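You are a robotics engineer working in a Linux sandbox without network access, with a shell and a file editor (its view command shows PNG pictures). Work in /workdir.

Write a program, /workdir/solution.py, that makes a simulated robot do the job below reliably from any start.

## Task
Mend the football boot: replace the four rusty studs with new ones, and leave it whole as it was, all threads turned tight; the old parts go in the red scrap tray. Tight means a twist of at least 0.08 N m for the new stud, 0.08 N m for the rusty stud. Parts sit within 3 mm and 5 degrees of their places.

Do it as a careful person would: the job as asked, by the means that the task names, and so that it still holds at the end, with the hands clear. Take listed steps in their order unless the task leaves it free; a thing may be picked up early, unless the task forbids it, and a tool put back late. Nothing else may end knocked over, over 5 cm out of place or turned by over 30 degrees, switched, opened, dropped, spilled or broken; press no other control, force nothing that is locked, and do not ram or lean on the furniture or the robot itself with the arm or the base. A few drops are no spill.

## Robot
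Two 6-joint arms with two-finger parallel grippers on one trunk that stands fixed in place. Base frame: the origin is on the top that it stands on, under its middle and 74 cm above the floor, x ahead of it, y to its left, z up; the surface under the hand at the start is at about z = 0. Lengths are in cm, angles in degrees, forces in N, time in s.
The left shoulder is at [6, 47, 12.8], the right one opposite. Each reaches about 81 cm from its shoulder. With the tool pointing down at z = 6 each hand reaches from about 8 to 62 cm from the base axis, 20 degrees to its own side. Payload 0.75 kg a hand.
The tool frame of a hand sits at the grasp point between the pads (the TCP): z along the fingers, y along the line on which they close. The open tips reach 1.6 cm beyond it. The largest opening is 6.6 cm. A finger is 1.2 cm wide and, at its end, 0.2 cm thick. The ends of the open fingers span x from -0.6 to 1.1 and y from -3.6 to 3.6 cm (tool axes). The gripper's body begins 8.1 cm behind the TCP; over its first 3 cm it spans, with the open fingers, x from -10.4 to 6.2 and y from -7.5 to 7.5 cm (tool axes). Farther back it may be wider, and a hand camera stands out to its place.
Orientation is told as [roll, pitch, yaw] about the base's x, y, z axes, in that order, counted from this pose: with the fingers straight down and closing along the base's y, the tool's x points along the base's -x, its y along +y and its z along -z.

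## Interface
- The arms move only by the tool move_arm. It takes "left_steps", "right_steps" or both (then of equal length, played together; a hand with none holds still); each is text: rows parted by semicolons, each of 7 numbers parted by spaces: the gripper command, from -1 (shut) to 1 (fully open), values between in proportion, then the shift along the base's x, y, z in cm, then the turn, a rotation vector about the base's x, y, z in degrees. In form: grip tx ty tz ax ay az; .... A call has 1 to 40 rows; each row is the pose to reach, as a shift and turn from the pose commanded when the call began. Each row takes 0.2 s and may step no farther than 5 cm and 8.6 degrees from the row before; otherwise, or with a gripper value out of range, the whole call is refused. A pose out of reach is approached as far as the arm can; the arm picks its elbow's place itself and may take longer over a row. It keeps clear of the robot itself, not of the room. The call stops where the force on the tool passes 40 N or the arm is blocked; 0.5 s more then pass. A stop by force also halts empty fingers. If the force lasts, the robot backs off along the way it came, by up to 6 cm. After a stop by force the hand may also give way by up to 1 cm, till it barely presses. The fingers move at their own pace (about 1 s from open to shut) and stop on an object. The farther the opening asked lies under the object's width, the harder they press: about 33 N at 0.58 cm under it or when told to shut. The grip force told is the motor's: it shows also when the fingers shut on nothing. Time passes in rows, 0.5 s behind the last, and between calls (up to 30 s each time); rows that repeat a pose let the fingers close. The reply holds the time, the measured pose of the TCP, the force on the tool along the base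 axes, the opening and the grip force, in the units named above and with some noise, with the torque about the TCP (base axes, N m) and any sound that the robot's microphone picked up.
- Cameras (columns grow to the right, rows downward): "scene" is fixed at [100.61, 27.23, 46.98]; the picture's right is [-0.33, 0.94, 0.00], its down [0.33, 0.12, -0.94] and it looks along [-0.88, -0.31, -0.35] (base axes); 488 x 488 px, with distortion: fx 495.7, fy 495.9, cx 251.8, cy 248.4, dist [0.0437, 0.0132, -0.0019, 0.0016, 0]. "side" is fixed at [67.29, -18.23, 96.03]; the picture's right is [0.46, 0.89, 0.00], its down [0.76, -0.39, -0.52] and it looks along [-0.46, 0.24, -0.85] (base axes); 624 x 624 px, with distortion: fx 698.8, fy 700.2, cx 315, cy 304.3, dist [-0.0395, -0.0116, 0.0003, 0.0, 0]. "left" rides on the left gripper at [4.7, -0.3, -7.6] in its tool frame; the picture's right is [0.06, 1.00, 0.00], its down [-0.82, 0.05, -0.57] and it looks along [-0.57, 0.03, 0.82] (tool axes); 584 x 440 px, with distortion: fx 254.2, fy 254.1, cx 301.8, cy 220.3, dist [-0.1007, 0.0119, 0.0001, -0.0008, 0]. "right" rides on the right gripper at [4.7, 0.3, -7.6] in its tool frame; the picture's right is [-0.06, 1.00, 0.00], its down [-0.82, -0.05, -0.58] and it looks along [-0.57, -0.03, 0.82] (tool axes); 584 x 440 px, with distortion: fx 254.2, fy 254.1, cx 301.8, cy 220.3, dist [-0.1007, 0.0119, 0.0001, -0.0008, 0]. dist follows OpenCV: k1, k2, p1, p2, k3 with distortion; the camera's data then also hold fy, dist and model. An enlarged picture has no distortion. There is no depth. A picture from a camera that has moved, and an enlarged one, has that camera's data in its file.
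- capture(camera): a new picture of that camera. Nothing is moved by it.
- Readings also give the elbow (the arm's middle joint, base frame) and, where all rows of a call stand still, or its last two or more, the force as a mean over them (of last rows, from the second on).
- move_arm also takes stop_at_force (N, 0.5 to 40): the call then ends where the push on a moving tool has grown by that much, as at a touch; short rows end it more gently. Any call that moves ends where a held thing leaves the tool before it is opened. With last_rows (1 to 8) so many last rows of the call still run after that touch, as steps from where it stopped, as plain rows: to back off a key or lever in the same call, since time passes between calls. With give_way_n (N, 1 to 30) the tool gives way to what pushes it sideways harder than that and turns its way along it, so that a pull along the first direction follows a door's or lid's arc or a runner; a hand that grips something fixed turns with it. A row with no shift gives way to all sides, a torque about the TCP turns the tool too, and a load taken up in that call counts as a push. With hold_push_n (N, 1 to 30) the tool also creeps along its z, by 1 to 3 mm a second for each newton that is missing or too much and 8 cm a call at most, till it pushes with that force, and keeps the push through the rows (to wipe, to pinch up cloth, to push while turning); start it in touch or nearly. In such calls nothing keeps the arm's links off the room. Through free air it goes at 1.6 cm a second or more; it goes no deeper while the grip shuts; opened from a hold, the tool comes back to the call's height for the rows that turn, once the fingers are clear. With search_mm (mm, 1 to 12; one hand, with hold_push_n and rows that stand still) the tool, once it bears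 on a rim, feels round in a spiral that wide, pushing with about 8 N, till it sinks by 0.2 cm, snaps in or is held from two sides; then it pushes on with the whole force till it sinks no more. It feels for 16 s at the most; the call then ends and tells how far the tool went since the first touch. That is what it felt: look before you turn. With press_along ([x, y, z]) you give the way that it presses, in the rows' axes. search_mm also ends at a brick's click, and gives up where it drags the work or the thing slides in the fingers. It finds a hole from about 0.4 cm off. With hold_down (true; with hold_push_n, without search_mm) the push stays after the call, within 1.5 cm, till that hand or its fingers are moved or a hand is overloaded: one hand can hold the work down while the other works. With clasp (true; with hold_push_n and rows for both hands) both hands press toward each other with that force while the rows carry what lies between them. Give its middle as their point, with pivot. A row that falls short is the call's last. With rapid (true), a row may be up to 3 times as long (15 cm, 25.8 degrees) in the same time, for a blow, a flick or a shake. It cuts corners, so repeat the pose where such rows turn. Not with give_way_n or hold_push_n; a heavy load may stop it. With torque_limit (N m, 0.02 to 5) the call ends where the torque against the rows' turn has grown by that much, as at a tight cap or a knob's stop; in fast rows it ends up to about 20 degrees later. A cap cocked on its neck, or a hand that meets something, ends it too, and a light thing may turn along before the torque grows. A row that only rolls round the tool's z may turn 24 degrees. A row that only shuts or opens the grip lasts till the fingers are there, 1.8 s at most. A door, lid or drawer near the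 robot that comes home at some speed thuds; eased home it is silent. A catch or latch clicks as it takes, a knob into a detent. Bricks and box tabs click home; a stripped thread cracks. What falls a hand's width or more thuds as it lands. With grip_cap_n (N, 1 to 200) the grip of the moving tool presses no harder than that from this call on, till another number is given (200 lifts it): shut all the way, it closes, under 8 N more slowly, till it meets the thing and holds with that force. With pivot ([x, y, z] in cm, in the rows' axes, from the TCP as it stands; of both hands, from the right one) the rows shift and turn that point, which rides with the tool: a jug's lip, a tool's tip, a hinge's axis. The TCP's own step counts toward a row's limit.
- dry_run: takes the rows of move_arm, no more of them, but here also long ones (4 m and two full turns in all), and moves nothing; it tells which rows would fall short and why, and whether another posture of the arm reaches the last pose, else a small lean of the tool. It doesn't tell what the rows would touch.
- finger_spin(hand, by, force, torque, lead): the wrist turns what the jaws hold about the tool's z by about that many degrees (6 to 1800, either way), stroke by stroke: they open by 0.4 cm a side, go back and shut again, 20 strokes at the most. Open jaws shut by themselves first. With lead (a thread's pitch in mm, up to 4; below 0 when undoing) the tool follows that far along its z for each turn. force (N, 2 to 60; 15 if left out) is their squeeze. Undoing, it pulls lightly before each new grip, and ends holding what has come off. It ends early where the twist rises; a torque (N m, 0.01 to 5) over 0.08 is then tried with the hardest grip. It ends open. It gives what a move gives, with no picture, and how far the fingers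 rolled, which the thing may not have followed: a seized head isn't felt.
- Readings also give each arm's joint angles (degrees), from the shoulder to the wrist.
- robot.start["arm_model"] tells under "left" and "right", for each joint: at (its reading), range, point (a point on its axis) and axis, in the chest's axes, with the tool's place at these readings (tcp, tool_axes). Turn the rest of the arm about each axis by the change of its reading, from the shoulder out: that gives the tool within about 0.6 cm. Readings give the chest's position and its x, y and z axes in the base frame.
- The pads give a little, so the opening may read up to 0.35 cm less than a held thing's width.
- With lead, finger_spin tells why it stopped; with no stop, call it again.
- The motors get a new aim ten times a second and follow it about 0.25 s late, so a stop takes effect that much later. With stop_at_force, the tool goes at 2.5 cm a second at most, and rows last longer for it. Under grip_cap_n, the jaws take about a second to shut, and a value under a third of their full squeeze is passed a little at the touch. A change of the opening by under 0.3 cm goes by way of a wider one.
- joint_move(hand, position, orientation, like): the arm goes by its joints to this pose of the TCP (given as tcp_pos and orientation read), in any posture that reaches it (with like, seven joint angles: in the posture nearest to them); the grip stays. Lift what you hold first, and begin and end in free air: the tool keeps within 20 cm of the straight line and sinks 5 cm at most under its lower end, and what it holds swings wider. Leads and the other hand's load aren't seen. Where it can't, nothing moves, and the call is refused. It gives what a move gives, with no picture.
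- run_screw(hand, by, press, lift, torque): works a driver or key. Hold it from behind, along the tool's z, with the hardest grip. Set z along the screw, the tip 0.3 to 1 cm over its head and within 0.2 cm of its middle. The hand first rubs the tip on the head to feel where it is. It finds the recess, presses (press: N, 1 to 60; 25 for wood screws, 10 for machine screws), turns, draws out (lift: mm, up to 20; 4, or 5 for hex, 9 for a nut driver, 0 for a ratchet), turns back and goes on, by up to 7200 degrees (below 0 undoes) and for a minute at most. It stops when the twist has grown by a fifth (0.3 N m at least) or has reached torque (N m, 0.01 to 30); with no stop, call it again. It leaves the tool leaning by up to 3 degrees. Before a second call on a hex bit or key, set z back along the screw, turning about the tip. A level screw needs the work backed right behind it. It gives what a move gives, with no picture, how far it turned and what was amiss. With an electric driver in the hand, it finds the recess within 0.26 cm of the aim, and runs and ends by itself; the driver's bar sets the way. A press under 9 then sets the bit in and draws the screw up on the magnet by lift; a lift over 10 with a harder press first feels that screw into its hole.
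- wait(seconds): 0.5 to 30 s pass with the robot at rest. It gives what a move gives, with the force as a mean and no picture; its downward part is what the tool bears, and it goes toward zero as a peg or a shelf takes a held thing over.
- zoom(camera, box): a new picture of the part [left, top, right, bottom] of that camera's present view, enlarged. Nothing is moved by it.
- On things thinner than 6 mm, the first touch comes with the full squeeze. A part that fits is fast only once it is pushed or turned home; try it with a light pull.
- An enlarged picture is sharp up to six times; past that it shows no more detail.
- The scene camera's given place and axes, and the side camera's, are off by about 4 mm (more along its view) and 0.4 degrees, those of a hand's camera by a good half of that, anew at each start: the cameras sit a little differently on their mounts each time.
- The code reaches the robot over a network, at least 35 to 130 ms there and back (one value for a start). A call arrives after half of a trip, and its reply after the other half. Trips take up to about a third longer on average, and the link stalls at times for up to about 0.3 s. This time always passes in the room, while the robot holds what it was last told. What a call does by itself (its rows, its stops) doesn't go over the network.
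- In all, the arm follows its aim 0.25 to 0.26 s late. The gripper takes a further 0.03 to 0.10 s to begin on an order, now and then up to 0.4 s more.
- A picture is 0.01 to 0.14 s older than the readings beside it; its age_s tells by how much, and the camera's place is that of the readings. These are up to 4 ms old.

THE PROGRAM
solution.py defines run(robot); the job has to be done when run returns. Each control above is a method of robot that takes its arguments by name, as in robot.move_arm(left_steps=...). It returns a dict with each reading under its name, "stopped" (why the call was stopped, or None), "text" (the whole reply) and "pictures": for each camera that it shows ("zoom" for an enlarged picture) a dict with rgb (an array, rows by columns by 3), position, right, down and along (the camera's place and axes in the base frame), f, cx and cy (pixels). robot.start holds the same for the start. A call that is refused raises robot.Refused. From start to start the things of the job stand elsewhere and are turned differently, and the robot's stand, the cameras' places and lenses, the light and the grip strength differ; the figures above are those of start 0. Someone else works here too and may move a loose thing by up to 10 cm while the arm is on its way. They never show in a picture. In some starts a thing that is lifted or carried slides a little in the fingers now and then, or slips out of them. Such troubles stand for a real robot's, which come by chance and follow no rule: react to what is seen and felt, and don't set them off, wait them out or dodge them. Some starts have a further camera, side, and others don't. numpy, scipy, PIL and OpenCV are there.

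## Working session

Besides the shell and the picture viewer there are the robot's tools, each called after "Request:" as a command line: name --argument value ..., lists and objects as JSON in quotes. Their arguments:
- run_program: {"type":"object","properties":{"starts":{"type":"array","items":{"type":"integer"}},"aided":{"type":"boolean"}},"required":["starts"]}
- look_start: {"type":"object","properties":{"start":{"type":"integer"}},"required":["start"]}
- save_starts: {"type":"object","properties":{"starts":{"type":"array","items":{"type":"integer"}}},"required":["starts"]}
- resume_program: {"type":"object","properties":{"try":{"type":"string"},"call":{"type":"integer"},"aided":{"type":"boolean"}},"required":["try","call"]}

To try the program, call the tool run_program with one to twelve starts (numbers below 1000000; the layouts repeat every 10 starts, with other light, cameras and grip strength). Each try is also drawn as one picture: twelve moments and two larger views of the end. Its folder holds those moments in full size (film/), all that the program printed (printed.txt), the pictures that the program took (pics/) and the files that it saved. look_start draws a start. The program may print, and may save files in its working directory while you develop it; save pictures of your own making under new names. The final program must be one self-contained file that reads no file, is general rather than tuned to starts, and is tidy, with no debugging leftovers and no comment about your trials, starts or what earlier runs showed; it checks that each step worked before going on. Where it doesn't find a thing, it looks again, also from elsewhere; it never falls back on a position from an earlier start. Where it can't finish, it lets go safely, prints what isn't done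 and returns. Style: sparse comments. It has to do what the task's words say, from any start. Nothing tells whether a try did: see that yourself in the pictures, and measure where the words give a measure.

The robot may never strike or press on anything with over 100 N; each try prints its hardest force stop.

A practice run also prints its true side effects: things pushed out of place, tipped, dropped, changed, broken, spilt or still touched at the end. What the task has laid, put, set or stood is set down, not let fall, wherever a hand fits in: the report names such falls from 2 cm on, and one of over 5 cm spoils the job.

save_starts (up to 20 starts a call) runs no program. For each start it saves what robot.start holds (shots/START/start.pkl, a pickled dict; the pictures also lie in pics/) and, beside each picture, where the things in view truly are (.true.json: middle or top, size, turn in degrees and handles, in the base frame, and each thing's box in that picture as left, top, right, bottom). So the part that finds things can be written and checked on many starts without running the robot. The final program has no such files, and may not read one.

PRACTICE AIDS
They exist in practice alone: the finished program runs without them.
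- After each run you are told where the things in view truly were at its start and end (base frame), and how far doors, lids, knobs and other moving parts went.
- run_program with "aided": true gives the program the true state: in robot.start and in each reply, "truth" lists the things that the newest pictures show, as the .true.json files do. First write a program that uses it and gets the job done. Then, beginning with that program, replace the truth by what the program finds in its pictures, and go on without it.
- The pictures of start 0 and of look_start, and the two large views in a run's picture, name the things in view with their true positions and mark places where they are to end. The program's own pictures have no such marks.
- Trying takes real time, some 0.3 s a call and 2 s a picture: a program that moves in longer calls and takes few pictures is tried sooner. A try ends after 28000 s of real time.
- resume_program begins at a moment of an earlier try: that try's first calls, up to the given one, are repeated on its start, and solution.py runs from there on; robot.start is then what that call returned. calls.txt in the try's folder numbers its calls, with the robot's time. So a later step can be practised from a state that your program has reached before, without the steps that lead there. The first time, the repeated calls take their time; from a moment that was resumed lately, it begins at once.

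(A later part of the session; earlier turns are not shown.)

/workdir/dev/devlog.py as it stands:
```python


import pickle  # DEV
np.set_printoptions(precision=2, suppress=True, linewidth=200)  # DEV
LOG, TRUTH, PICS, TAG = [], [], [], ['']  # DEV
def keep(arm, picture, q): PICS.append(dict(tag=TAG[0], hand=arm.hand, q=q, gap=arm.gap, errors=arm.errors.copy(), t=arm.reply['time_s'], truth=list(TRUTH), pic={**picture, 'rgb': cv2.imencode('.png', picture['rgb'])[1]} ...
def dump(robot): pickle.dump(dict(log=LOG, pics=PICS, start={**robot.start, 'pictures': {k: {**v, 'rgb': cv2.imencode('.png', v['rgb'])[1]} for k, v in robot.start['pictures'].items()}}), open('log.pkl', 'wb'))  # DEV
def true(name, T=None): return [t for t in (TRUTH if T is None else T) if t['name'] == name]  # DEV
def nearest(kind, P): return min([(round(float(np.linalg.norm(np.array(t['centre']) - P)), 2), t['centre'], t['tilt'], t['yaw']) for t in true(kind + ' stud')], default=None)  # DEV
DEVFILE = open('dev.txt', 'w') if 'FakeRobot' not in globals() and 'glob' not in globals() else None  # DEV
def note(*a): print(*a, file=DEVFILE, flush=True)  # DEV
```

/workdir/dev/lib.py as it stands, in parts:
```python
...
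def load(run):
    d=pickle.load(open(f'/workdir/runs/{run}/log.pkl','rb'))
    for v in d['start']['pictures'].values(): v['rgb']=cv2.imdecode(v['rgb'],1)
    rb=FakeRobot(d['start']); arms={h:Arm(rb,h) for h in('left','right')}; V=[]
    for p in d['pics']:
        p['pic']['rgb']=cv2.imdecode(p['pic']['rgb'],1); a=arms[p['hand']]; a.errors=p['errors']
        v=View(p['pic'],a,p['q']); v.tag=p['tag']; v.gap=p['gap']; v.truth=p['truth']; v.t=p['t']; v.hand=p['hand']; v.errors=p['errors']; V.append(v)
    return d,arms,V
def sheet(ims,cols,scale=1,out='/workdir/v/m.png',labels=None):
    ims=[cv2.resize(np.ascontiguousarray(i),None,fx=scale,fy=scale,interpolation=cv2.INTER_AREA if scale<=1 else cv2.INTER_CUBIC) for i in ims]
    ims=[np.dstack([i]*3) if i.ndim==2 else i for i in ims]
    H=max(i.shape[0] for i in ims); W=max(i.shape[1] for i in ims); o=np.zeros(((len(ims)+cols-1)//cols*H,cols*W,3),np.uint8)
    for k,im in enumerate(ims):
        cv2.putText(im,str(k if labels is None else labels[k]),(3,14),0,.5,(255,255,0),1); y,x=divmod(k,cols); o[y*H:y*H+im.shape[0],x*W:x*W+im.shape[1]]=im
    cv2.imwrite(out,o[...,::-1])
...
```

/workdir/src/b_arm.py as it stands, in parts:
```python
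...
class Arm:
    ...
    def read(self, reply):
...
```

```bash
cd /workdir; cut -c1-260 runs/021_start0/dev.txt; cat runs/021_start0/printed.txt | tail -3
```

```text
STEP prepare ['right'] 0.0
calibrated right 11 [ 0.35 -0.27  0.31 -1.02  0.69 -0.51  0.08  0.16 -0.13  0.05  0.03 -0.17 -0.06 -0.25 -0.01] [31.65 -0.54  0.    0.    0.    0.01] 0.7280490467240586 ['rusty', 'new', 'rusty', 'rusty', 'new', 'rusty']
  stock None [ 28.85 -26.1    7.5 ] [('new', array([20.76, 25.69]), 0.77)]
STEP prepare ['left'] 49.9
calibrated left 11 [ 0.62  0.82  0.24 -1.79  0.28 -0.39 -0.01 -0.    0.45  0.08 -0.12 -0.12 -0.18  0.02  0.02] [31.79 -0.56  0.    0.    0.    0.08] 0.9202172886682425 ['rusty', 'new', 'rusty', 'rusty', 'new', 'rusty']
  stock [30.35 27.9   1.5 ] [ 28.85 -26.1    7.5 ] [('new', array([20.27, 25.14]), np.float64(1.5)), ('new', array([39.95, 32.58]), np.float64(1.73)), ('new', array([37.09, 16.69]), np.float64(1.4)), ('new', array([37.63, 25.37]), np.float64(1.3))]
STEP remove [0] 101.9
  seat 0 left 2 [31.64 -0.56  0.04 -0.1   0.87  0.08] rusty [([32.0, -0.7, 7.3], -90.0)]
     hold 0 left gap 1.63 [-0.02  0.01  0.11] trim 0.00 [1.5, -1.0, 0.2] 118.7
     hold 0 left gap 1.63 [ 0.   -0.01  0.08] trim 0.00 [-0.1, -1.5, 0.5] 131.6
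     hold 0 left gap 1.63 [ 0.04 -0.03  0.1 ] trim 0.00 [-0.6, 2.0, -0.1] 144.6
     hold 0 left gap 1.63 [ 0.03 -0.01  0.06] trim 0.00 [-0.2, 1.7, 0.4] 160.5
     pull True 0.03 1.63 [0.0, 1.0, -15.7] 165.5
     hold 0 left gap 1.63 [ 0.05  0.   -0.05] trim 0.00 [0.9, 0.1, 0.4] 175.7
     pull False 0.66 1.63 [-1.4, 2.2, -5.8] 181.6
  set down left [16.   0.   0.9] tilt 0 lean 0 [ 0.02 -0.08  0.27] 1.63 191.9
STEP scrap [] 194.6
  inspect right rusty [16.25 -0.02  0.95] tilt 180 2 match 0.80 [(2.29, 180), (2.19, 0), (2.15, 111), (2.14, 90)] (0.39, [16.6, -0.2, 0.9], 0, 58.0)
  pick right rusty pitch 130 lean 50 cost 4.1 3.2 shift [-0.03  0.13  0.18] match 0.64 (0.53, [16.6, -0.2, 0.9], 0, 58.0)
     gap 1.63 [-0.01  0.09  0.12] 33.1
TROUBLE the right arm cannot go there: it found no way there; nothing moved
STEP scrap [] 234.2
  stock [30.35 27.9   1.5 ] [ 28.85 -26.1    7.5 ] [('new', array([20.7 , 25.58]), 0.77), ('new', array([37.25, 17.45]), 0.77), ('rusty', array([ 12.17, -16.11]), np.float64(1.3)), ('new', array([39.95, 32.58]), np.float64(1.73)), ('new', array([37.63, 25.37])
  inspect right rusty [ 11.95 -16.12   0.51] tilt 180 6 match 0.75 [(2.0, 180), (1.93, 111), (1.91, 0), (1.87, 90)] (0.41, [12.3, -16.3, 0.4], 0, 77.0)
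TROUBLE a rusty stud lies where the fingers cannot take it
STEP scrap [] 261.9
  inspect right rusty [ 11.98 -16.14   0.46] tilt 180 3 match 0.80 [(2.15, 180), (2.06, 0), (2.02, 111), (2.0, 90)] (0.36, [12.3, -16.3, 0.4], 0, 77.0)
TROUBLE a rusty stud lies where the fingers cannot take it
STEP scrap [] 271.6
  inspect right rusty [ 11.94 -16.12   0.48] tilt 180 6 match 0.78 [(2.08, 180), (2.0, 111), (2.0, 0), (1.95, 111)] (0.41, [12.3, -16.3, 0.4], 0, 77.0)
TROUBLE a rusty stud lies where the fingers cannot take it
STEP scrap [] 280.4
  inspect right rusty [ 11.97 -16.13   0.44] tilt 180 3 match 0.79 [(2.13, 180), (2.05, 0), (2.02, 111), (1.99, 90)] (0.37, [12.3, -16.3, 0.4], 0, 77.0)
TROUBLE a rusty stud lies where the fingers cannot take it
STEP scrap [] 290.2
  inspect right rusty [ 11.95 -16.13   0.46] tilt 180 6 match 0.76 [(2.03, 180), (1.97, 111), (1.95, 0), (1.9, 90)] (0.4, [12.3, -16.3, 0.4], 0, 77.0)
TROUBLE a rusty stud lies where the fingers cannot take it
STEP remove [2] 298.9
  seat 2 right 2 [31.66 -0.5   0.01  0.16  0.43  0.02] rusty [([32.0, -0.7, 7.3], -90.0)]
     hold 2 right gap 1.63 [0.02 0.03 0.08] trim 0.00 [0.2, -0.2, -0.3] 317.5
     hold 2 right gap 1.63 [ 0.01 -0.    0.04] trim 0.00 [-2.7, -5.2, 0.2] 329.7
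     hold 2 right gap 1.63 [0.   0.04 0.05] trim 0.00 [-2.8, -3.7, 0.0] 341.9
     hold 2 right gap 1.63 [ 0.02  0.09 -0.02] trim 0.00 [5.1, 10.4, 5.0] 355.5
     pull True 0.01 1.63 [-8.3, -13.7, -25.7] 360.5
     hold 2 right gap 1.63 [-0.   -0.05  0.09] trim 0.00 [0.7, 1.8, 0.0] 369.2
     pull False 0.82 1.63 [-3.2, -4.3, -6.5] 375.0
  tray [ 28.85 -26.1    7.5 ] 0.63 [ 28.85 -26.1    7.5 ] [([29.2, -26.3, 1.2], -83.0)]
  set down right [ 29.03 -27.49   1.3 ] tilt 0 lean 0 [0.07 0.07 0.38] 1.63 389.1
STEP remove [3] 391.8
  seat 3 right 2 [31.66 -0.53  0.01 -0.11 -0.57  0.05] rusty [([32.0, -0.7, 7.3], -90.0)]
     hold 3 right gap 1.63 [ 0.   -0.01 -0.08] trim 0.00 [-3.8, -4.6, -0.1] 409.8
     hold 3 right gap 1.63 [ 0.01 -0.01  0.15] trim 0.00 [-0.3, -0.4, 0.2] 428.2
     hold 3 right gap 1.63 [-0.   -0.04 -0.01] trim 0.00 [0.2, 1.3, -0.5] 444.2
     hold 3 right gap 1.63 [ 0.01 -0.03  0.15] trim 0.00 [-9.1, -14.3, -5.1] 456.1
     pull True 0.02 1.63 [0.0, -0.2, -10.3] 461.1
     hold 3 right gap 1.63 [-0.01 -0.08  0.09] trim 0.00 [-0.7, -1.4, -0.1] 469.8
     pull False 1.02 1.63 [-8.0, -10.4, -7.1] 474.8
  tray [ 28.85 -26.1    7.5 ] 0.59 [ 28.85 -26.1    7.5 ] [([29.2, -26.3, 1.2], -83.0)]
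  set down right [ 28.67 -24.71   1.3 ] tilt 0 lean 0 [0.03 0.04 0.1 ] 1.63 490.7
STEP remove [5] 493.4
  seat 5 right 2 [31.64 -0.53  0.   -0.38  0.05  0.07] rusty [([32.0, -0.7, 7.3], -90.0)]
     hold 5 right gap 1.63 [ 0.03  0.04 -0.08] trim 0.00 [-2.7, -3.8, 0.1] 512.8
     hold 5 right gap 1.63 [0.02 0.03 0.08] trim 0.00 [-2.8, -3.9, 1.3] 525.0
     hold 5 right gap 1.63 [0.02 0.01 0.09] trim 0.00 [-2.5, -3.4, -0.3] 539.6
     hold 5 right gap 1.63 [0.02 0.01 0.09] trim 0.00 [-3.4, -4.1, 0.1] 553.2
     pull True 0.02 1.63 [-3.0, -4.1, -19.7] 558.2
     hold 5 right gap 1.63 [ 0.02 -0.02 -0.03] trim 0.00 [-0.9, 0.1, 0.2] 568.5
     pull False 0.74 1.63 [-0.9, -1.1, -4.6] 573.5
  tray [ 28.55 -26.4   11.5 ] 0.37 [ 28.85 -26.1    7.5 ] [([29.2, -26.3, 1.2], -83.0)]
  set down right [ 29.4  -30.26   1.3 ] tilt 0 lean 0 [0.03 0.02 0.02] 1.63 586.8
STEP fit [] 589.5
  inspect left new [37.65 32.72  8.68] tilt 90 -9 match 0.00 [(-0.0, 90), (-0.0, 90), (-0.0, 111), (-0.16, 111)] (9.77, [41.4, 37.3, 0.9], 112, -70.0)
  inspect left new [37.76 25.35  0.88] tilt 0 0 match 0.80 [(0.88, 0), (0.58, 111), (0.53, 111), (0.44, 90)] (0.6, [38.3, 25.2, 1.1], 0, -61.0)
  inspect left new [20.36 25.02  1.14] tilt 0 0 match 0.77 [(0.87, 0), (0.72, 111), (0.67, 111), (0.55, 90)] (0.56, [20.9, 24.9, 1.1], 0, 39.0)
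  inspect left new [37.16 16.75  0.9 ] tilt 0 0 match 0.81 [(0.86, 0), (0.55, 111), (0.55, 111), (0.5, 90)] (0.59, [37.7, 16.6, 1.1], 0, -144.0)
  stock [30.35 27.9   1.5 ] [ 28.85 -26.1    7.5 ] [('new', array([37.23, 17.33]), 0.77), ('rusty', array([ 12.25, -16.14]), np.float64(1.2)), ('new', array([20.36, 25.02]), 0.77), ('new', array([37.76, 25.35]), np.float64(1.3))]
  inspect left new [37.16 16.76  0.89] tilt 0 0 match 0.79 [(0.83, 0), (0.64, 111), (0.56, 111), (0.46, 90)] (0.6, [37.7, 16.6, 1.1], 0, -144.0)
  stock [30.5 27.9 -1.5] [ 28.85 -26.1    7.5 ] [('new', array([37.72, 25.29]), np.float64(1.5)), ('new', array([40.85, 37.22]), np.float64(1.4)), ('new', array([37.08, 16.65]), np.float64(1.4)), ('new', array([20.17, 24.85]), np.float64(1.3)), ('new', array([
  inspect left new [37.76 25.34  0.87] tilt 0 0 match 0.78 [(0.84, 0), (0.71, 111), (0.68, 111), (0.54, 90)] (0.6, [38.3, 25.2, 1.1], 0, -61.0)
  inspect left new [40.88 37.62  0.86] tilt 111 -102 match 1.10 [(1.22, 111), (1.11, 90), (0.86, 90), (0.81, 180)] (0.61, [41.4, 37.3, 0.9], 112, -70.0)
  inspect left new [37.16 16.74  0.82] tilt 0 0 match 0.78 [(0.82, 0), (0.6, 111), (0.55, 111), (0.5, 90)] (0.63, [37.7, 16.6, 1.1], 0, -144.0)
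  inspect left new [20.37 25.04  1.16] tilt 0 0 match 0.77 [(0.86, 0), (0.73, 111), (0.69, 111), (0.53, 90)] (0.55, [20.9, 24.9, 1.1], 0, 39.0)
  costs [[0.9, 1.2, 1.5, 3.1], [99.0, 99.0, 99.0, 99.0], [3.5, 3.3, 3.2, 3.3], [0.1, 0.4, 0.9, 2.4]]
  pick left new pitch 110 lean 1 cost 0.1 3.2 shift [-0.01 -0.06  0.12] match 1.06 (0.59, [41.4, 37.3, 0.9], 112, -70.0)
     gap 1.63 [0.03 0.05 0.09] 32.8
  set down left [16.   0.   0.9] tilt 90 lean 20 [-0.07  0.01  0.4 ] 1.63 756.7
STEP fit [] 759.4
TROUBLE no clear way for the right arm
STEP fit [] 771.2
TROUBLE no clear way for the right arm
STEP fit [] 771.2
TROUBLE no clear way for the right arm
STEP fit [] 771.2
TROUBLE no clear way for the right arm
STEP fit [] 771.2
TROUBLE no clear way for the right arm
STEP fit [] 771.2
TROUBLE no clear way for the right arm
fit: no clear way for the right arm
fit: no clear way for the right arm
Not done: scrap, fit
```

View /workdir/runs/021_start0/film.png

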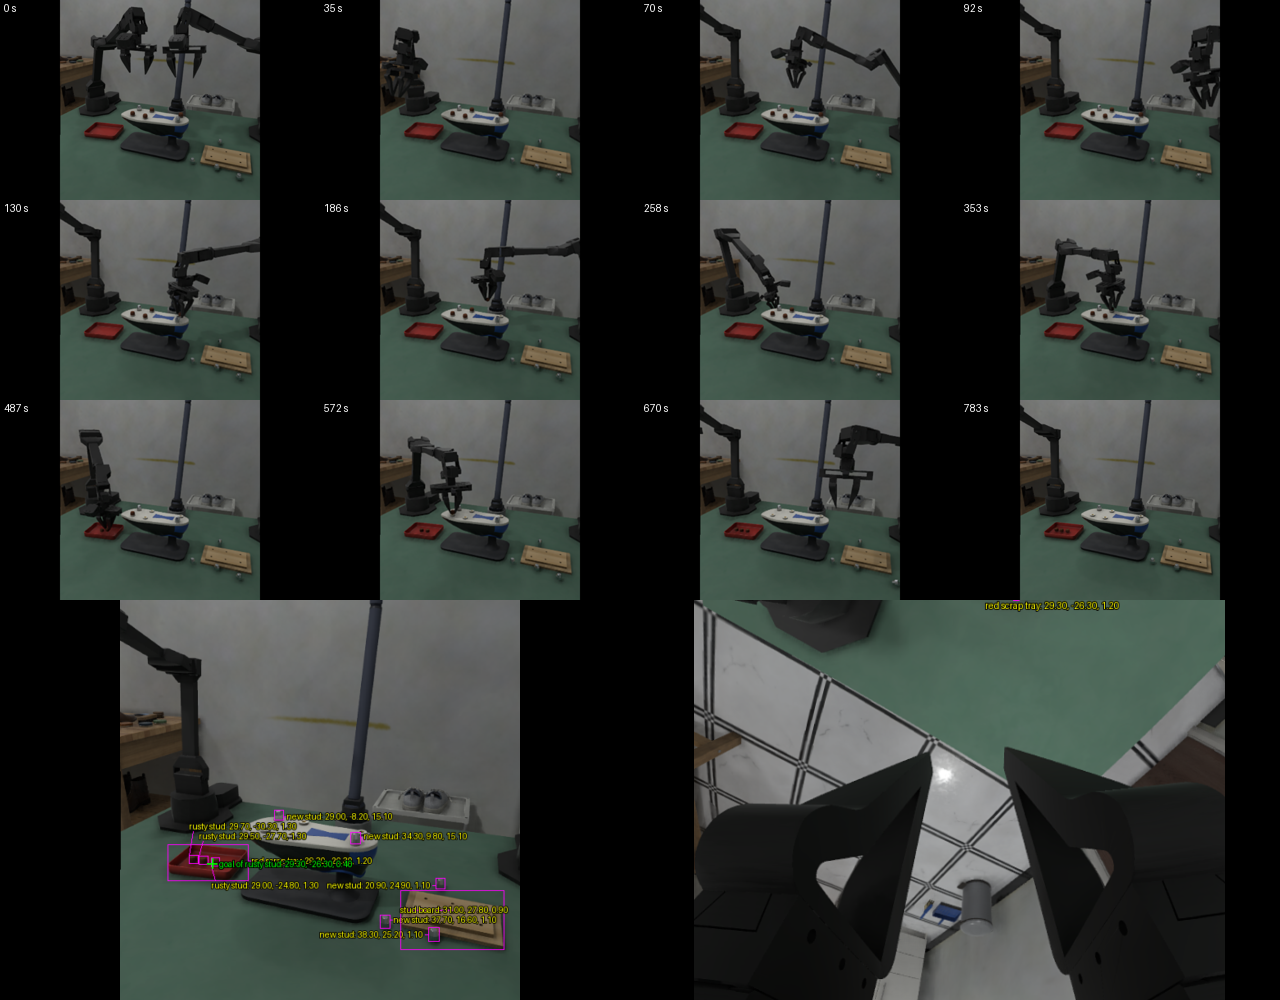

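```bash
cd /workdir; for s in 2 3 7; do echo == $s; grep -v -E '^     hold|^  seat|^     pull' runs/021_start$s/dev.txt | cut -c1-200 | awk '!(/STEP/ && prev ~ /no clear/) {print} {prev=$0}' | sed -n '6,200p' | uniq | grep -v -E 'stock|tray \[' ; done
```

```text
== 2
STEP remove [0] 107.7
  set down left [16.   0.   0.9] tilt 0 lean 0 [-0.   -0.08  0.14] 1.61 202.1
STEP scrap [] 204.9
TROUBLE no clear way for the left arm
  inspect left rusty [16.04 -0.13  1.16] tilt 180 5 match 0.57 [(1.68, 180), (1.61, 0), (1.59, 90), (1.57, 90)] (0.41, [16.3, -0.3, 0.9], 0, 59.0)
TROUBLE no clear way for the right arm
  set down right [ 28.59 -25.7    1.3 ] tilt 0 lean 0 [0.05 0.04 0.1 ] 1.61 357.4
STEP remove [3] 360.3
  set down right [ 28.51 -22.9    1.3 ] tilt 0 lean 0 [0.04 0.07 0.09] 1.61 459.8
STEP remove [5] 462.7
  set down right [ 28.66 -28.5    1.3 ] tilt 0 lean 0 [0.06 0.03 0.23] 1.61 555.5
STEP fit [] 558.3
  inspect left new [38.95 30.31  0.82] tilt 0 0 match 0.76 [(0.82, 0), (0.62, 111), (0.53, 111), (0.5, 90)] (0.39, [39.2, 30.2, 1.1], 0, -97.0)
  inspect left new [44.45  3.7   0.75] tilt 0 0 match 0.62 [(0.66, 0), (0.58, 111), (0.42, 111), (0.33, 90)] (0.5, [44.8, 3.6, 1.1], 0, 134.0)
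  inspect left new [42.84 24.18  0.89] tilt 0 0 match 0.76 [(0.83, 0), (0.52, 111), (0.51, 111), (0.35, 90)] (0.35, [43.1, 24.1, 1.1], 0, 146.0)
  inspect left new [35.01 39.87  0.87] tilt 0 0 match 0.74 [(0.81, 0), (0.66, 111), (0.65, 111), (0.54, 90)] (0.31, [35.2, 39.8, 1.1], 0, -97.0)
  costs [[0.3, 0.7, 1.4, 3.0], [0.9, 1.0, 1.8, 3.6], [0.2, 0.5, 1.1, 2.8], [0.2, 0.5, 1.2, 2.9]]
  pick left new pitch -20 lean 20 cost 1.6 3.2 shift [-0.06  0.09 -0.06] match -1.00 (6.93, [39.2, 30.2, 1.1], 0, -97.0)
TROUBLE the stud is no longer where it was seen
STEP fit [] 614.8
  inspect left new [43.76 20.77  5.66] tilt 0 0 match 0.00 [(-0.0, 0), (-0.0, 90), (-0.0, 90), (-0.0, 111)] (6.42, [42.7, 16.6, 0.9], 112, -168.0)
  inspect right new [ 40.48 -10.69  10.14] tilt 111 13 match 0.82 [(1.68, 111), (0.35, 180), (0.02, 90), (0.01, 90)] (12.76, [29.0, -8.2, 15.1], 0, -90.0)
  inspect left new [38.98 30.27  0.83] tilt 0 0 match 0.78 [(0.84, 0), (0.62, 111), (0.55, 111), (0.5, 90)] (0.36, [39.2, 30.2, 1.1], 0, -97.0)
  inspect left new [42.42 16.53  0.92] tilt 111 90 match 1.01 [(1.18, 111), (0.98, 90), (0.69, 180), (0.69, 90)] (0.29, [42.7, 16.6, 0.9], 112, -168.0)
  inspect left new [35.02 39.88  0.86] tilt 0 0 match 0.73 [(0.78, 0), (0.69, 111), (0.62, 111), (0.53, 90)] (0.31, [35.2, 39.8, 1.1], 0, -97.0)
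  inspect left new [44.49  3.74  0.89] tilt 0 0 match 0.73 [(0.75, 0), (0.57, 111), (0.57, 111), (0.42, 90)] (0.4, [44.8, 3.6, 1.1], 0, 134.0)
  costs [[0.2, 0.6, 1.3, 3.0], [7.9, 99.0, 8.5, 99.0], [0.2, 0.5, 1.2, 2.9], [0.6, 0.6, 1.4, 3.1]]
  pick left new pitch 65 lean 46 cost 3.8 3.2 shift [0.02 0.   0.08] match 0.98 (0.29, [42.7, 16.6, 0.9], 112, -168.0)
     gap 1.66 [-0.04  0.09 -0.04] 33.5
TROUBLE the left arm cannot go there: it found no way there; nothing moved
  set down left [16.  14.   0.9] tilt 90 lean 25 [ 0.   -0.11  0.25] 1.66 734.9
STEP fit [] 737.8
  inspect left new [15.51 14.28  1.2 ] tilt 90 46 match 0.87 [(1.55, 90), (1.25, 180), (1.22, 111), (1.2, 90)] (0.49, [15.9, 14.2, 0.9], 90, 135.0)
  costs [[0.2, 0.6, 1.3, 3.0], [0.2, 0.5, 1.2, 2.9], [0.6, 0.6, 1.4, 3.1], [5.8, 5.8, 5.7, 6.7]]
  pick left new pitch 45 lean 45 cost 4.0 3.2 shift [0.01 0.01 0.04] match 1.00 (0.52, [15.9, 14.2, 0.9], 90, 135.0)
     gap 1.61 [0.04 0.06 0.02] 33.2
TROUBLE the left arm cannot go there: it found no way there; nothing moved
  set down left [16.  14.   0.9] tilt 0 lean 45 [-0.   -0.01  0.35] 1.61 783.3
STEP fit [] 786.1
TROUBLE no clear way for the left arm
== 3
STEP remove [0] 105.8
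  set down left [16.   0.   0.9] tilt 0 lean 0 [ 0.01 -0.04 -0.06] 1.62 192.6
STEP scrap [] 196.1
  inspect right rusty [15.86 -0.09  0.95] tilt 180 3 match 0.70 [(2.01, 180), (1.92, 111), (1.91, 0), (1.9, 90)] (0.29, [15.6, -0.2, 0.9], 0, 58.0)
  pick right rusty pitch 130 lean 50 cost 4.3 3.2 shift [0.02 0.19 0.13] match 0.56 (0.45, [15.6, -0.2, 0.9], 0, 58.0)
     gap 1.62 [0.04 0.   0.04] 32.9
TROUBLE the right arm cannot go there: it found no way there; nothing moved
STEP scrap [] 235.2
  inspect right rusty [ 12.55 -16.04   0.41] tilt 180 7 match 0.71 [(1.89, 180), (1.82, 111), (1.81, 0), (1.78, 90)] (0.26, [12.3, -16.1, 0.4], 0, 89.0)
TROUBLE a rusty stud lies where the fingers cannot take it
STEP scrap [] 264.6
  inspect right rusty [ 12.58 -16.03   0.35] tilt 180 6 match 0.72 [(1.9, 180), (1.82, 0), (1.79, 111), (1.78, 90)] (0.29, [12.3, -16.1, 0.4], 0, 89.0)
TROUBLE a rusty stud lies where the fingers cannot take it
STEP scrap [] 274.5
  inspect right rusty [ 12.59 -16.04   0.43] tilt 180 5 match 0.66 [(1.74, 180), (1.66, 0), (1.65, 111), (1.64, 90)] (0.3, [12.3, -16.1, 0.4], 0, 89.0)
TROUBLE a rusty stud lies where the fingers cannot take it
STEP scrap [] 288.9
  inspect right rusty [ 12.57 -16.06   0.41] tilt 180 6 match 0.69 [(1.83, 180), (1.75, 0), (1.71, 90), (1.7, 111)] (0.27, [12.3, -16.1, 0.4], 0, 89.0)
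TROUBLE a rusty stud lies where the fingers cannot take it
STEP scrap [] 298.9
  inspect right rusty [ 12.55 -16.04   0.4 ] tilt 180 5 match 0.69 [(1.8, 180), (1.73, 0), (1.73, 111), (1.69, 90)] (0.26, [12.3, -16.1, 0.4], 0, 89.0)
TROUBLE a rusty stud lies where the fingers cannot take it
STEP remove [2] 308.0
  set down right [ 28.96 -28.23   1.3 ] tilt 0 lean 0 [0.06 0.07 0.04] 1.62 406.7
STEP remove [3] 409.4
  set down right [ 28.44 -25.47   1.3 ] tilt 0 lean 0 [0.04 0.06 0.09] 1.62 501.8
STEP remove [5] 504.6
  set down right [ 29.47 -30.98   1.3 ] tilt 0 lean 0 [0.06 0.08 0.06] 1.62 617.6
STEP fit [] 620.5
  inspect left new [35.75 17.26  1.06] tilt 0 0 match 0.81 [(0.89, 0), (0.63, 111), (0.6, 111), (0.56, 90)] (0.26, [35.5, 17.2, 1.1], 0, 30.0)
  inspect right new [44.65 -6.17  1.02] tilt 0 0 match 0.74 [(0.83, 0), (0.66, 111), (0.61, 111), (0.42, 90)] (0.36, [44.3, -6.2, 1.1], 0, -15.0)
  inspect left new [39.46 40.7   1.13] tilt 0 0 match 0.75 [(0.85, 0), (0.74, 111), (0.63, 111), (0.55, 90)] (0.26, [39.2, 40.7, 1.1], 0, -119.0)
  inspect left new [39.26 18.45  1.  ] tilt 0 0 match 0.79 [(0.86, 0), (0.64, 111), (0.62, 111), (0.52, 90)] (0.28, [39.0, 18.4, 1.1], 0, -176.0)
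  costs [[4.6, 4.1, 4.2, 4.0], [2.8, 1.0, 1.0, 1.0], [0.0, 0.4, 1.3, 2.2], [0.8, 0.8, 1.7, 2.6]]
  pick left new pitch 30 lean 30 cost 2.7 3.2 shift [-0.02  0.04  0.19] match 0.87 (0.29, [35.5, 17.2, 1.1], 0, 30.0)
     gap 1.62 [ 0.14 -0.02  0.07] 33.2
TROUBLE the left arm cannot go there: it found no way there; nothing moved
  set down left [16.  12.   0.9] tilt 0 lean 30 [ 0.05 -0.01  0.66] 1.62 701.8
STEP fit [] 704.6
TROUBLE the left arm stopped (left hand): the arm was blocked (upper arm on something outside); the commanded pose is now the measured one
STEP fit [] 710.8
  inspect left new [15.94 12.02  0.93] tilt 0 0 match 0.74 [(0.81, 0), (0.62, 111), (0.59, 111), (0.49, 90)] (0.38, [15.6, 12.0, 1.1], 0, -151.0)
  costs [[2.8, 1.0, 1.0, 1.0], [0.0, 0.4, 1.3, 2.2], [0.8, 0.8, 1.7, 2.6], [0.0, 0.4, 0.5, 0.4]]
  pick right new pitch 10 lean 10 cost 0.5 3.2 shift [-0.03  0.03  0.19] match 0.78 (0.34, [44.3, -6.2, 1.1], 0, -15.0)
     gap 1.62 [0.04 0.06 0.12] 32.8
  insert 5 right pitch 10 cost 0.4 shift [ 0.08  0.01 -0.11] stud off (array([-0.13, -0.06,  0.77]), 2)
     lowered 0 0 [0.06 0.05 0.71] 1.62 False
STEP finish [5] 782.5
     stroke 1 q6 134 twist 0.01 1.62 None
     stroke 2 q6 134 twist 0.04 1.62 None
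     stroke 3 q6 135 twist 0.01 1.63 None
     stroke 4 q6 134 twist 0.04 1.63 None
     stroke 5 q6 134 twist 0.04 1.63 None
     stroke 5 q6 -117 twist -0.03 1.62 stopped in row 4 (right hand): the torque grew by the amount asked; th
        twist 0.14 q6 -113 1.62
        twist 0.16 q6 -107 1.62
        twist 0.19 q6 -100 1.62
        then 0.20 q6 -98 1.62
STEP fit [] 880.0
  costs [[0.0, 0.4, 0.5], [0.0, 0.4, 1.2], [0.8, 0.8, 1.6]]
  pick left new pitch 5 lean 5 cost 0.6 3.2 shift [-0.   -0.01  0.14] match 0.73 (0.26, [39.0, 18.4, 1.1], 0, -176.0)
     gap 1.63 [ 0.   -0.04  0.05] 33.3
TROUBLE the left arm cannot go there: it found no way there; nothing moved
  set down left [46.  30.   0.9] tilt 0 lean 5 [-0.01 -0.    0.32] 1.62 915.5
STEP fit [] 918.3
  inspect left new [46.07 29.91  1.07] tilt 0 0 match 0.77 [(0.85, 0), (0.75, 111), (0.62, 111), (0.54, 90)] (0.27, [45.8, 29.9, 1.1], 0, 137.0)
  costs [[0.0, 0.4, 0.6], [0.0, 0.4, 1.5], [0.0, 0.4, 1.5]]
TROUBLE no clear way for the right arm
  costs [[0.0, 0.4, 0.6], [0.0, 0.4, 1.5], [0.0, 0.4, 1.5]]
TROUBLE no clear way for the right arm
  costs [[0.0, 0.4, 0.6], [0.0, 0.4, 1.5], [0.0, 0.4, 1.5]]
TROUBLE no clear way for the right arm
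== 7
STEP remove [0] 99.9
  set down left [16.   0.   0.9] tilt 0 lean 0 [ 0.02 -0.02  0.14] 1.63 187.2
STEP scrap [] 189.8
  inspect right rusty [16.16  0.06  0.88] tilt 180 5 match 0.77 [(2.18, 180), (2.09, 0), (2.05, 90), (2.03, 111)] (0.57, [16.6, -0.3, 0.9], 0, 72.0)
  pick right rusty pitch 130 lean 50 cost 4.3 3.2 shift [-0.05  0.21  0.19] match 0.62 (0.77, [16.6, -0.3, 0.9], 0, 72.0)
     gap 1.63 [ 0.05 -0.01  0.01] 33.0
TROUBLE the right arm cannot go there: it found no way there; nothing moved
  set down right [ 14.  -14.    0.9] tilt 90 lean 40 [ 0.05 -0.05 -0.4 ] 1.63 231.6
STEP scrap [] 234.3
  inspect right rusty [ 14.14 -13.34   0.71] tilt 180 8 match 0.48 [(1.3, 180), (1.27, 111), (1.26, 111), (1.24, 90)] (0.78, [14.8, -13.7, 0.9], 90, -90.0)
  pick right rusty pitch 135 lean 45 cost 4.0 3.2 shift [0.09 0.27 0.18] match 0.48 (0.84, [14.8, -13.7, 0.9], 90, -90.0)
     gap 1.75 [-0.01  0.02  0.02] 32.8
TROUBLE the right arm cannot go there: it found no way there; nothing moved
STEP scrap [] 262.8
  inspect right rusty [ 15.11 -16.38   0.37] tilt 180 3 match 0.71 [(1.9, 180), (1.82, 0), (1.8, 111), (1.79, 90)] (0.58, [15.6, -16.7, 0.4], 0, 153.0)
TROUBLE a rusty stud lies where the fingers cannot take it
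STEP scrap [] 297.0
  inspect right rusty [ 15.11 -16.37   0.37] tilt 180 2 match 0.75 [(1.97, 180), (1.92, 111), (1.9, 0), (1.88, 90)] (0.59, [15.6, -16.7, 0.4], 0, 153.0)
TROUBLE a rusty stud lies where the fingers cannot take it
STEP scrap [] 305.7
  inspect right rusty [ 15.1  -16.39   0.34] tilt 180 1 match 0.73 [(1.93, 180), (1.85, 0), (1.82, 90), (1.81, 111)] (0.59, [15.6, -16.7, 0.4], 0, 153.0)
TROUBLE a rusty stud lies where the fingers cannot take it
STEP scrap [] 314.9
  inspect right rusty [ 15.1  -16.39   0.33] tilt 180 2 match 0.75 [(1.95, 180), (1.88, 111), (1.86, 0), (1.82, 90)] (0.59, [15.6, -16.7, 0.4], 0, 153.0)
TROUBLE a rusty stud lies where the fingers cannot take it
STEP remove [2] 327.1
  set down right [ 31.01 -34.14   1.3 ] tilt 0 lean 0 [0.06 0.02 0.14] 1.63 421.7
STEP remove [3] 424.4
TROUBLE the fingers came up without the stud
STEP remove [3] 519.4
  set down right [ 32.09 -31.56   1.3 ] tilt 0 lean 0 [0.05 0.04 0.14] 1.63 552.6
STEP remove [5] 555.2
  set down right [ 29.94 -36.73   1.3 ] tilt 0 lean 0 [-0.    0.01  0.07] 1.63 644.3
STEP fit [] 647.0
  inspect left new [42.3  35.75  0.84] tilt 0 0 match 0.68 [(0.74, 0), (0.65, 111), (0.53, 111), (0.42, 90)] (0.75, [42.9, 35.4, 1.1], 0, 155.0)
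  inspect left new [39.88 17.26  0.86] tilt 0 0 match 0.71 [(0.76, 0), (0.58, 111), (0.51, 111), (0.41, 90)] (0.76, [40.5, 16.9, 1.1], 0, 142.0)
  inspect left new [34.6  42.16  0.84] tilt 0 0 match 0.70 [(0.76, 0), (0.66, 111), (0.58, 111), (0.48, 90)] (0.74, [35.2, 41.8, 1.1], 0, -53.0)
  inspect left new [44.78  9.05  0.94] tilt 0 0 match 0.69 [(0.74, 0), (0.52, 111), (0.51, 111), (0.4, 90)] (0.73, [45.4, 8.7, 1.1], 0, 70.0)
  costs [[0.1, 0.8, 1.8, 3.2], [1.2, 1.3, 1.9, 3.2], [0.1, 0.8, 1.8, 3.1], [0.1, 0.6, 1.7, 3.3]]
  pick left new pitch 25 lean 25 cost 1.7 3.2 shift [0.05 0.09 0.21] match 0.76 (0.71, [35.2, 41.8, 1.1], 0, -53.0)
     gap 1.6 [ 0.01 -0.04  0.02] 33.3
TROUBLE the left arm cannot go there: it found no way there; nothing moved
  set down left [14.  14.   0.9] tilt 0 lean 25 [-0.01 -0.01  0.24] 1.63 721.6
STEP fit [] 724.2
TROUBLE the left arm stopped (left hand): the arm was blocked (upper arm on something outside); the commanded pose is now the measured one
STEP fit [] 735.2
  inspect left new [14.05 14.05  0.92] tilt 0 0 match 0.69 [(0.75, 0), (0.62, 111), (0.58, 111), (0.42, 90)] (0.68, [14.6, 13.7, 1.1], 0, -118.0)
  costs [[0.1, 0.8, 1.8, 3.2], [1.2, 1.3, 1.9, 3.2], [0.1, 0.6, 1.7, 3.3], [0.1, 0.6, 1.0, 1.0]]
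  pick left new pitch 15 lean 15 cost 1.2 3.2 shift [0.01 0.05 0.18] match 0.70 (0.74, [40.5, 16.9, 1.1], 0, 142.0)
     gap 1.6 [-0.01  0.05  0.03] 32.5
TROUBLE the left arm cannot go there: it found no way there; nothing moved
  set down left [44.  26.   0.9] tilt 0 lean 15 [-0.03  0.01  0.17] 1.63 775.9
STEP fit [] 778.6
  inspect left new [44.07 26.02  0.84] tilt 0 0 match 0.67 [(0.72, 0), (0.64, 111), (0.57, 111), (0.43, 90)] (0.75, [44.7, 25.7, 1.1], 0, 107.0)
  costs [[0.1, 0.6, 1.0, 1.0], [0.1, 0.8, 1.8, 3.2], [0.1, 0.6, 1.7, 3.3], [0.1, 0.8, 1.8, 3.1]]
  pick left new pitch 15 lean 15 cost 1.1 3.2 shift [0.05 0.09 0.2 ] match 0.72 (0.71, [42.9, 35.4, 1.1], 0, 155.0)
     gap 1.63 [-0.02 -0.03  0.02] 33.0
TROUBLE the left arm cannot go there: it found no way there; nothing moved
  set down left [46.  36.   0.9] tilt 0 lean 15 [-0.04 -0.    0.18] 1.63 815.8
STEP fit [] 818.5
  inspect left new [45.95 36.06  0.93] tilt 0 0 match 0.70 [(0.77, 0), (0.54, 111), (0.51, 111), (0.37, 90)] (0.68, [46.5, 35.7, 1.1], 0, 162.0)
  costs [[0.1, 0.6, 1.0, 1.0], [0.1, 0.8, 1.8, 3.1], [0.1, 0.6, 1.7, 3.3], [0.1, 0.6, 1.5, 2.9]]
  pick left new pitch 15 lean 15 cost 0.8 3.2 shift [0.04 0.1  0.16] match 0.71 (0.69, [46.5, 35.7, 1.1], 0, 162.0)
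     gap 1.63 [ 0.01 -0.08  0.03] 32.6
TROUBLE the left arm cannot go there: it found no way there; nothing moved
  set down left [46.  36.   0.9] tilt 0 lean 15 [0.   0.02 0.34] 1.63 855.1
STEP fit [] 857.8
  inspect left new [46.05 36.05  0.81] tilt 0 0 match 0.66 [(0.71, 0), (0.62, 111), (0.56, 111), (0.41, 90)] (0.71, [46.6, 35.7, 1.1], 0, 164.0)
  costs [[0.1, 0.6, 1.0, 1.0], [0.1, 0.8, 1.8, 3.1], [0.1, 0.6, 1.7, 3.3], [0.2, 0.8, 1.9, 3.2]]
  pick left new pitch 15 lean 15 cost 1.2 3.2 shift [0.03 0.09 0.19] match 0.71 (0.68, [46.6, 35.7, 1.1], 0, 164.0)
     gap 1.63 [-0.02  0.02 -0.  ] 32.2
TROUBLE the left arm cannot go there: it found no way there; nothing moved
  set down left [46.  36.   0.9] tilt 0 lean 15 [-0.01 -0.    0.1 ] 1.63 894.2
```

```bash
cd /workdir; cat > dev/t11.py <<'E'
exec(open('dev/lib.py').read())
d,arms,V=load(sys.argv[1]); t0,t1=float(sys.argv[2]),float(sys.argv[3])
S=[v for v in V if t0<=v.t<=t1]; print(len(S)); sheet([v.rgb for v in S],int(sys.argv[5]) if len(sys.argv)>5 else 4,float(sys.argv[4]) if len(sys.argv)>4 else .55,labels=['%s %s %.0f'%(v.hand[0],v.tag,v.t) for v in S])
E
python3 dev/t11.py 021_start0 195 262 0.5 4
python3 - <<'E'
exec(open('/workdir/dev/lib.py').read())
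for run,t0,t1 in (('021_start0',222,236),('021_start3',700,712),('021_start7',700,736),('021_start0',755,772)):
    d=pickle.load(open(f'/workdir/runs/{run}/log.pkl','rb')); print(run)
    for l in d['log']:
        if l[0]=='send' and t0<=l[5]<=t1: print('%.1f'%l[5],l[1][0],l[3].round(1),l[4].round(1),l[7],l[6] and l[6][:20])
E
grep -n -i -B1 -A1 'refus' runs/021_start0/calls.txt | cut -c1-300 | head -20; sed -n '100,103p' runs/021_start0/calls.txt | cut -c1-300
```

```text
14
021_start0
222.3 r [ 77.9  16.6 127.6   4.4 -16.3  -1.9] [ 77.7  16.6 128.2   4.  -15.5  -1.8] [-2.1, -7.6, 3.7] None
223.1 r [ 77.9  17.4 126.8   4.  -16.2  -1.7] [ 77.8  17.5 127.6   4.2 -15.8  -1.8] [-0.5, -8.0, 4.5] None
223.9 r [ 77.8  17.5 127.    4.2 -16.4  -1.9] [ 77.8  17.6 127.6   4.1 -15.9  -1.8] [-2.9, -7.1, 4.6] None
224.7 r [ 77.7  17.6 127.2   4.1 -16.4  -1.8] [ 77.8  17.8 127.6   3.9 -16.1  -1.7] [-1.3, -4.8, 3.8] None
225.5 r [ 77.8  16.6 127.2   3.9 -16.3  -1.7] [ 77.8  17.7 127.5   3.6 -16.1  -1.4] [0.5, 0.3, -1.4] None
227.6 r [ 77.8   9.  133.2   4.8 -14.6  -2.5] [ 77.9  11.2 132.9   4.2 -14.7  -2. ] [1.8, 8.4, -6.6] None
229.9 r [ 78.9 -34.7 148.4  -4.6  14.8   7.2] [ 78.7 -33.3 148.2  -3.4  14.6   5.6] [1.2, 9.2, -0.5] None
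232.2 r [ 78.7 -33.7 147.7  -3.4  14.4   5.6] [ 78.6 -33.4 148.3  -3.   14.7   5.2] [0.5, -2.9, -1.9] None
234.2 r [ 78.8 -40.8 144.6  -1.4  24.3   3.7] [ 78.9 -39.5 145.5  -1.8  24.    4.3] [-0.8, 2.7, -7.6] None
021_start3
700.2 l [74.3 31.  88.1 -0.2 90.7 -0.7] [74.  32.3 88.1 -0.3 90.6 -0.7] [2.7, -10.8, 3.0] None
701.0 l [74.3 32.4 88.4 -0.3 90.2 -0.7] [74.  32.3 88.1 -0.3 90.6 -0.7] [2.0, -3.2, 10.3] None
701.8 l [74.3 32.4 88.4 -0.3 90.2 -0.7] [74.  32.3 88.1 -0.3 90.6 -0.7] [1.8, -2.3, 13.4] None
702.6 l [74.  31.  87.8 -0.3 90.7 -0.7] [74.1 32.3 88.1 -0.3 90.7 -0.7] [-0.3, 2.3, -1.2] None
704.6 l [74.1 28.8 82.8 -0.4 97.1 -0.7] [74.1 31.2 83.6 -0.4 96.7 -0.7] [0.0, 0.7, -5.6] None
708.5 l [ 74.1  -1.9  78.7  -0.4 104.6  -0.8] [ 74.2  -0.1  79.5  -0.4 104.2  -0.9] [0.1, 0.2, -5.1] None
710.8 l [  73.8  -27.9   85.1    0.3   94.7 -125.6] [  73.9  -21.2   84.3    0.1   96.6 -102.2] [-0.3, 2.3, -5.3] stopped (left hand):
021_start7
701.9 l [ 10.1  17.1 103.5   0.2  84.6  -1.6] [ 10.2  19.3 103.3   0.4  84.8  -1.5] [11.0, -2.1, -3.0] None
702.7 l [ 10.2  18.3 103.    0.4  84.8  -1.5] [ 10.2  19.3 103.3   0.4  84.8  -1.5] [-4.5, 0.7, -2.4] None
703.7 l [  9.9  19.1 108.2   0.2  79.1  -1.5] [ 10.   19.2 108.    0.2  79.4  -1.7] [2.2, -0.5, 3.1] None
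704.5 l [  9.8  19.5 109.    0.2  78.2  -1.5] [  9.8  19.5 108.8   0.2  78.3  -1.6] [2.8, -0.1, 4.0] None
705.3 l [ 10.1  19.5 108.7   0.2  78.3  -1.5] [  9.8  19.7 108.8   0.2  78.3  -1.6] [-5.8, 2.0, 1.2] None
706.0 l [ 10.1  19.3 108.5   0.2  78.5  -1.5] [ 10.   19.7 108.9   0.2  78.3  -1.5] [-3.1, 0.8, 1.0] None
706.8 l [ 10.   18.7 108.6   0.2  78.4  -1.5] [ 10.   19.7 108.9   0.2  78.3  -1.5] [-2.2, -0.7, -0.6] None
708.7 l [ 10.3  17.1 102.9   0.4  85.   -1.5] [ 10.3  19.3 103.6   0.2  84.7  -1.2] [-1.1, 0.7, -5.8] None
711.1 l [ 60.1  46.3  24.1   2.7  87.2 -90.2] [ 60.   45.9  26.4   2.5  86.2 -90.1] [-9.9, 17.3, -7.9] None
711.9 l [ 60.   44.2  26.    2.5  86.1 -90.1] [ 60.   46.3  25.6   2.4  86.7 -90.1] [0.7, -0.3, -0.2] None
714.8 l [ 73.7  14.8  66.8   1.7 111.6   1.4] [ 73.8  17.3  66.7   1.5 111.4   0.9] [4.4, -14.6, 3.6] None
716.0 l [73.4 25.  92.4  1.9 89.1  1.5] [73.5 25.2 92.1  1.7 89.4  1.4] [-0.2, -2.0, 3.8] None
716.9 l [73.5 24.6 97.5  1.8 84.   1.3] [73.4 25.2 97.3  1.7 84.3  1.4] [1.5, -3.2, 1.9] None
717.7 l [73.6 25.2 98.1  1.8 83.5  1.3] [73.4 25.3 97.9  1.8 83.8  1.4] [1.3, -1.3, 3.6] None
718.5 l [73.6 25.1 98.1  1.8 83.4  1.3] [73.5 25.4 98.   1.8 83.7  1.4] [1.3, -1.8, 3.8] None
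719.3 l [73.5 25.5 98.3  1.8 83.1  1.3] [73.5 25.5 98.3  1.7 83.2  1.4] [1.6, -1.8, 3.6] None
720.0 l [73.5 25.7 98.2  1.8 82.6  1.3] [73.5 25.7 98.4  1.8 82.8  1.4] [-0.1, -0.8, 8.3] None
720.8 l [73.4 25.9 98.5  1.8 82.3  1.3] [73.5 25.7 98.4  1.8 82.8  1.4] [-1.6, 3.8, 11.3] None
721.6 l [73.4 25.9 98.5  1.8 82.3  1.3] [73.5 25.7 98.3  1.8 82.8  1.4] [-1.0, 3.2, 11.6] None
722.4 l [73.5 24.6 98.1  1.8 82.9  1.4] [73.5 25.7 98.3  1.8 82.8  1.3] [-0.7, 2.6, -1.1] None
724.2 l [73.5 21.8 93.6  1.8 89.3  1.3] [73.5 24.3 94.3  1.8 89.   1.3] [-0.3, 0.0, -5.2] None
726.3 l [73.5  6.7 89.4  1.8 97.3  1.2] [73.4  8.9 90.3  1.8 96.9  1.2] [0.9, 1.1, -5.7] None
728.2 l [ 73.3  -3.7 102.1   2.2  81.9  86.8] [ 73.2  -1.8 102.    2.2  82.1  86.7] [3.9, -10.2, 3.8] None
729.4 l [ 73.3   4.6 115.8   2.1  61.1  86.6] [ 73.3   4.5 115.7   2.   61.2  86.7] [0.2, -0.5, 4.9] None
730.2 l [ 73.3   3.6 115.4   2.   61.2  86.7] [ 73.3   4.5 115.8   2.1  61.1  86.6] [0.6, 2.0, -2.0] None
732.3 l [ 68.5  -7.9 132.9  12.5  39.1 -15.5] [ 68.7  -6.3 132.7  11.9  39.5 -14.8] [2.6, -10.5, -2.2] None
733.1 l [ 68.7  -7.  132.3  11.9  39.4 -14.8] [ 68.7  -6.3 132.8  11.9  39.4 -14.8] [-0.1, -0.7, -0.7] None
735.2 l [ 68.7 -24.8 126.6  10.   50.2 -12.2] [ 69.4 -21.7 127.6   9.4  49.2 -11.9] [-1.2, -1.9, 0.6] stopped (left hand):
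021_start0
755.1 l [78.7 45.8 56.5 -1.7 94.6 -9.8] [ 78.8  47.1  56.7  -1.7  94.8 -10. ] [0.8, -12.8, 5.0] None
755.9 l [78.7 47.  57.  -1.9 94.1 -9.8] [78.8 47.1 56.8 -1.7 94.6 -9.9] [1.0, -9.3, 13.9] None
756.7 l [78.6 47.  57.  -1.9 94.  -9.8] [78.8 47.  56.8 -1.7 94.6 -9.9] [1.0, -9.8, 14.3] None
757.5 l [78.8 45.5 56.4 -1.7 94.6 -9.9] [78.8 47.  56.8 -1.8 94.7 -9.9] [-1.2, 11.1, -1.8] None
759.4 l [ 79.   44.6  50.   -1.7 101.2 -10.3] [ 78.8  46.9  50.8  -1.6 100.8 -10.2] [-2.0, 2.9, -4.2] None
760.7 l [ 78.8  32.5  50.4  -1.6 100.8 -10.2] [ 78.8  35.   50.7  -1.6 100.7 -10.3] [3.8, -17.3, 4.9] None
763.0 l [ -0.1 -11.2  75.    0.1 115.2 -10.2] [  0.1  -9.7  74.8  -0.  115.  -10.4] [8.9, -0.9, 6.2] None
764.5 r [  0.1 -37.9  74.4   0.2 114.7 126.1] [  0.4 -37.   74.7   0.1 115.1 126.4] [0.4, 2.0, -0.4] None
767.0 r [ 79.5  45.8  40.   -2.5 109.7 111.5] [ 79.4  46.   40.9  -2.4 109.7 111.7] [-3.6, -17.3, -2.4] None
767.9 r [ 79.4  46.3  49.3  -2.1 100.6 112.4] [ 79.4  46.6  49.1  -2.1 100.8 112. ] [0.6, 4.5, 3.5] None
768.7 r [ 79.4  45.   48.8  -2.1 100.9 112. ] [ 79.5  46.6  49.2  -2.1 100.9 112. ] [-2.8, -12.9, -3.8] None
770.4 r [77.6 26.1 79.9  1.2 70.8 50.4] [77.6 29.  79.5  1.2 71.3 50.7] [2.7, 14.7, -0.2] None
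771.2 r [77.6 27.6 79.1  1.2 71.3 50.7] [77.6 29.  79.5  1.2 71.2 50.5] [0.4, 1.5, -1.3] None
100 86.5 s capture
101 88.2 s joint_move
102 89.0 s joint_move
103 89.1 s capture
```

View /workdir/v/m.png

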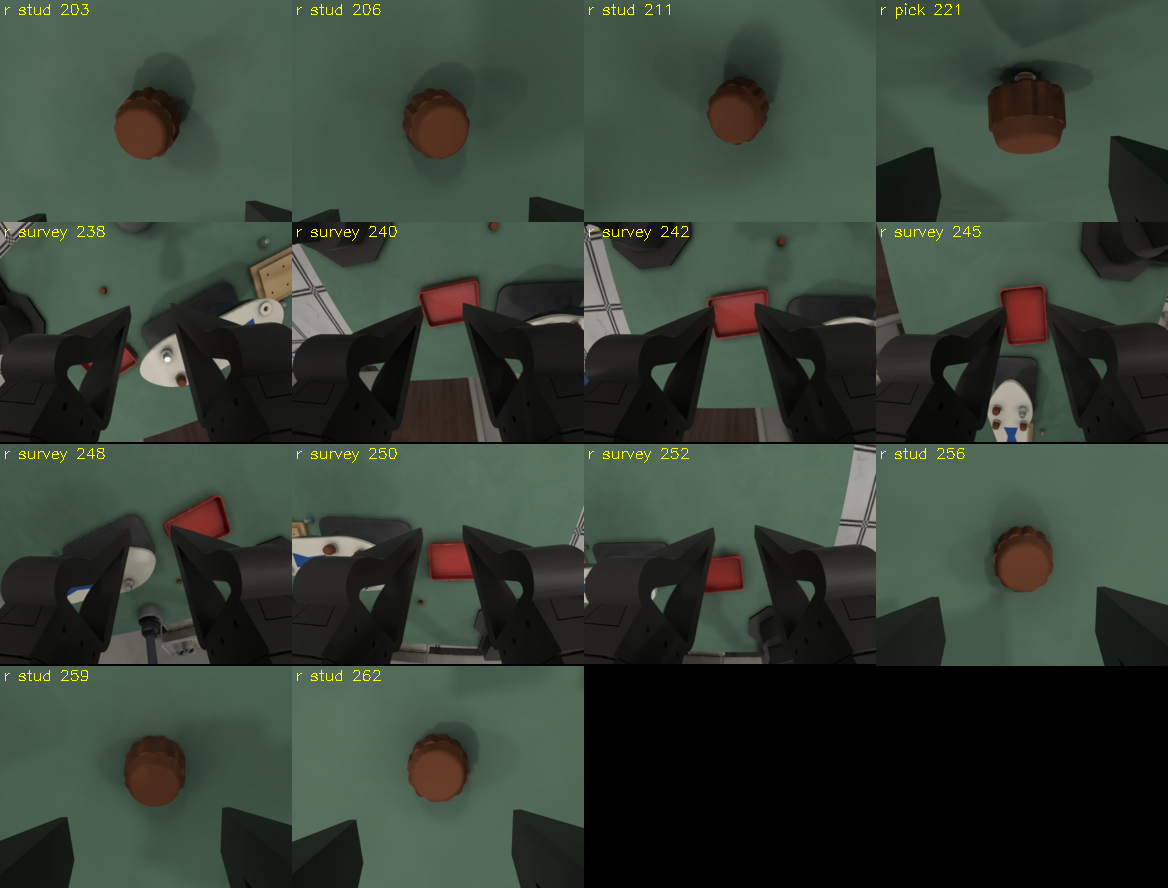

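```bash
cd /workdir; python3 - <<'E'
exec(open('/workdir/dev/lib.py').read())
ims=[];lab=[]
for s in (3,7,0,1,4,5):
    for c in ('side','scene'):
        f=f'shots/{s}/pics/000_{c}.png'
        if os.path.exists(f): ims.append(cv2.resize(cv2.imread(f)[...,::-1],(400,400))); lab.append(f'{s} {c}')
sheet(ims[:9],3,1,labels=lab)
E
ls runs/021_start3/film
```

```text
00_0s.png
01_34s.png
02_69s.png
03_115s.png
04_166s.png
05_232s.png
06_321s.png
07_450s.png
08_594s.png
09_732s.png
10_857s.png
11_953s.png
```

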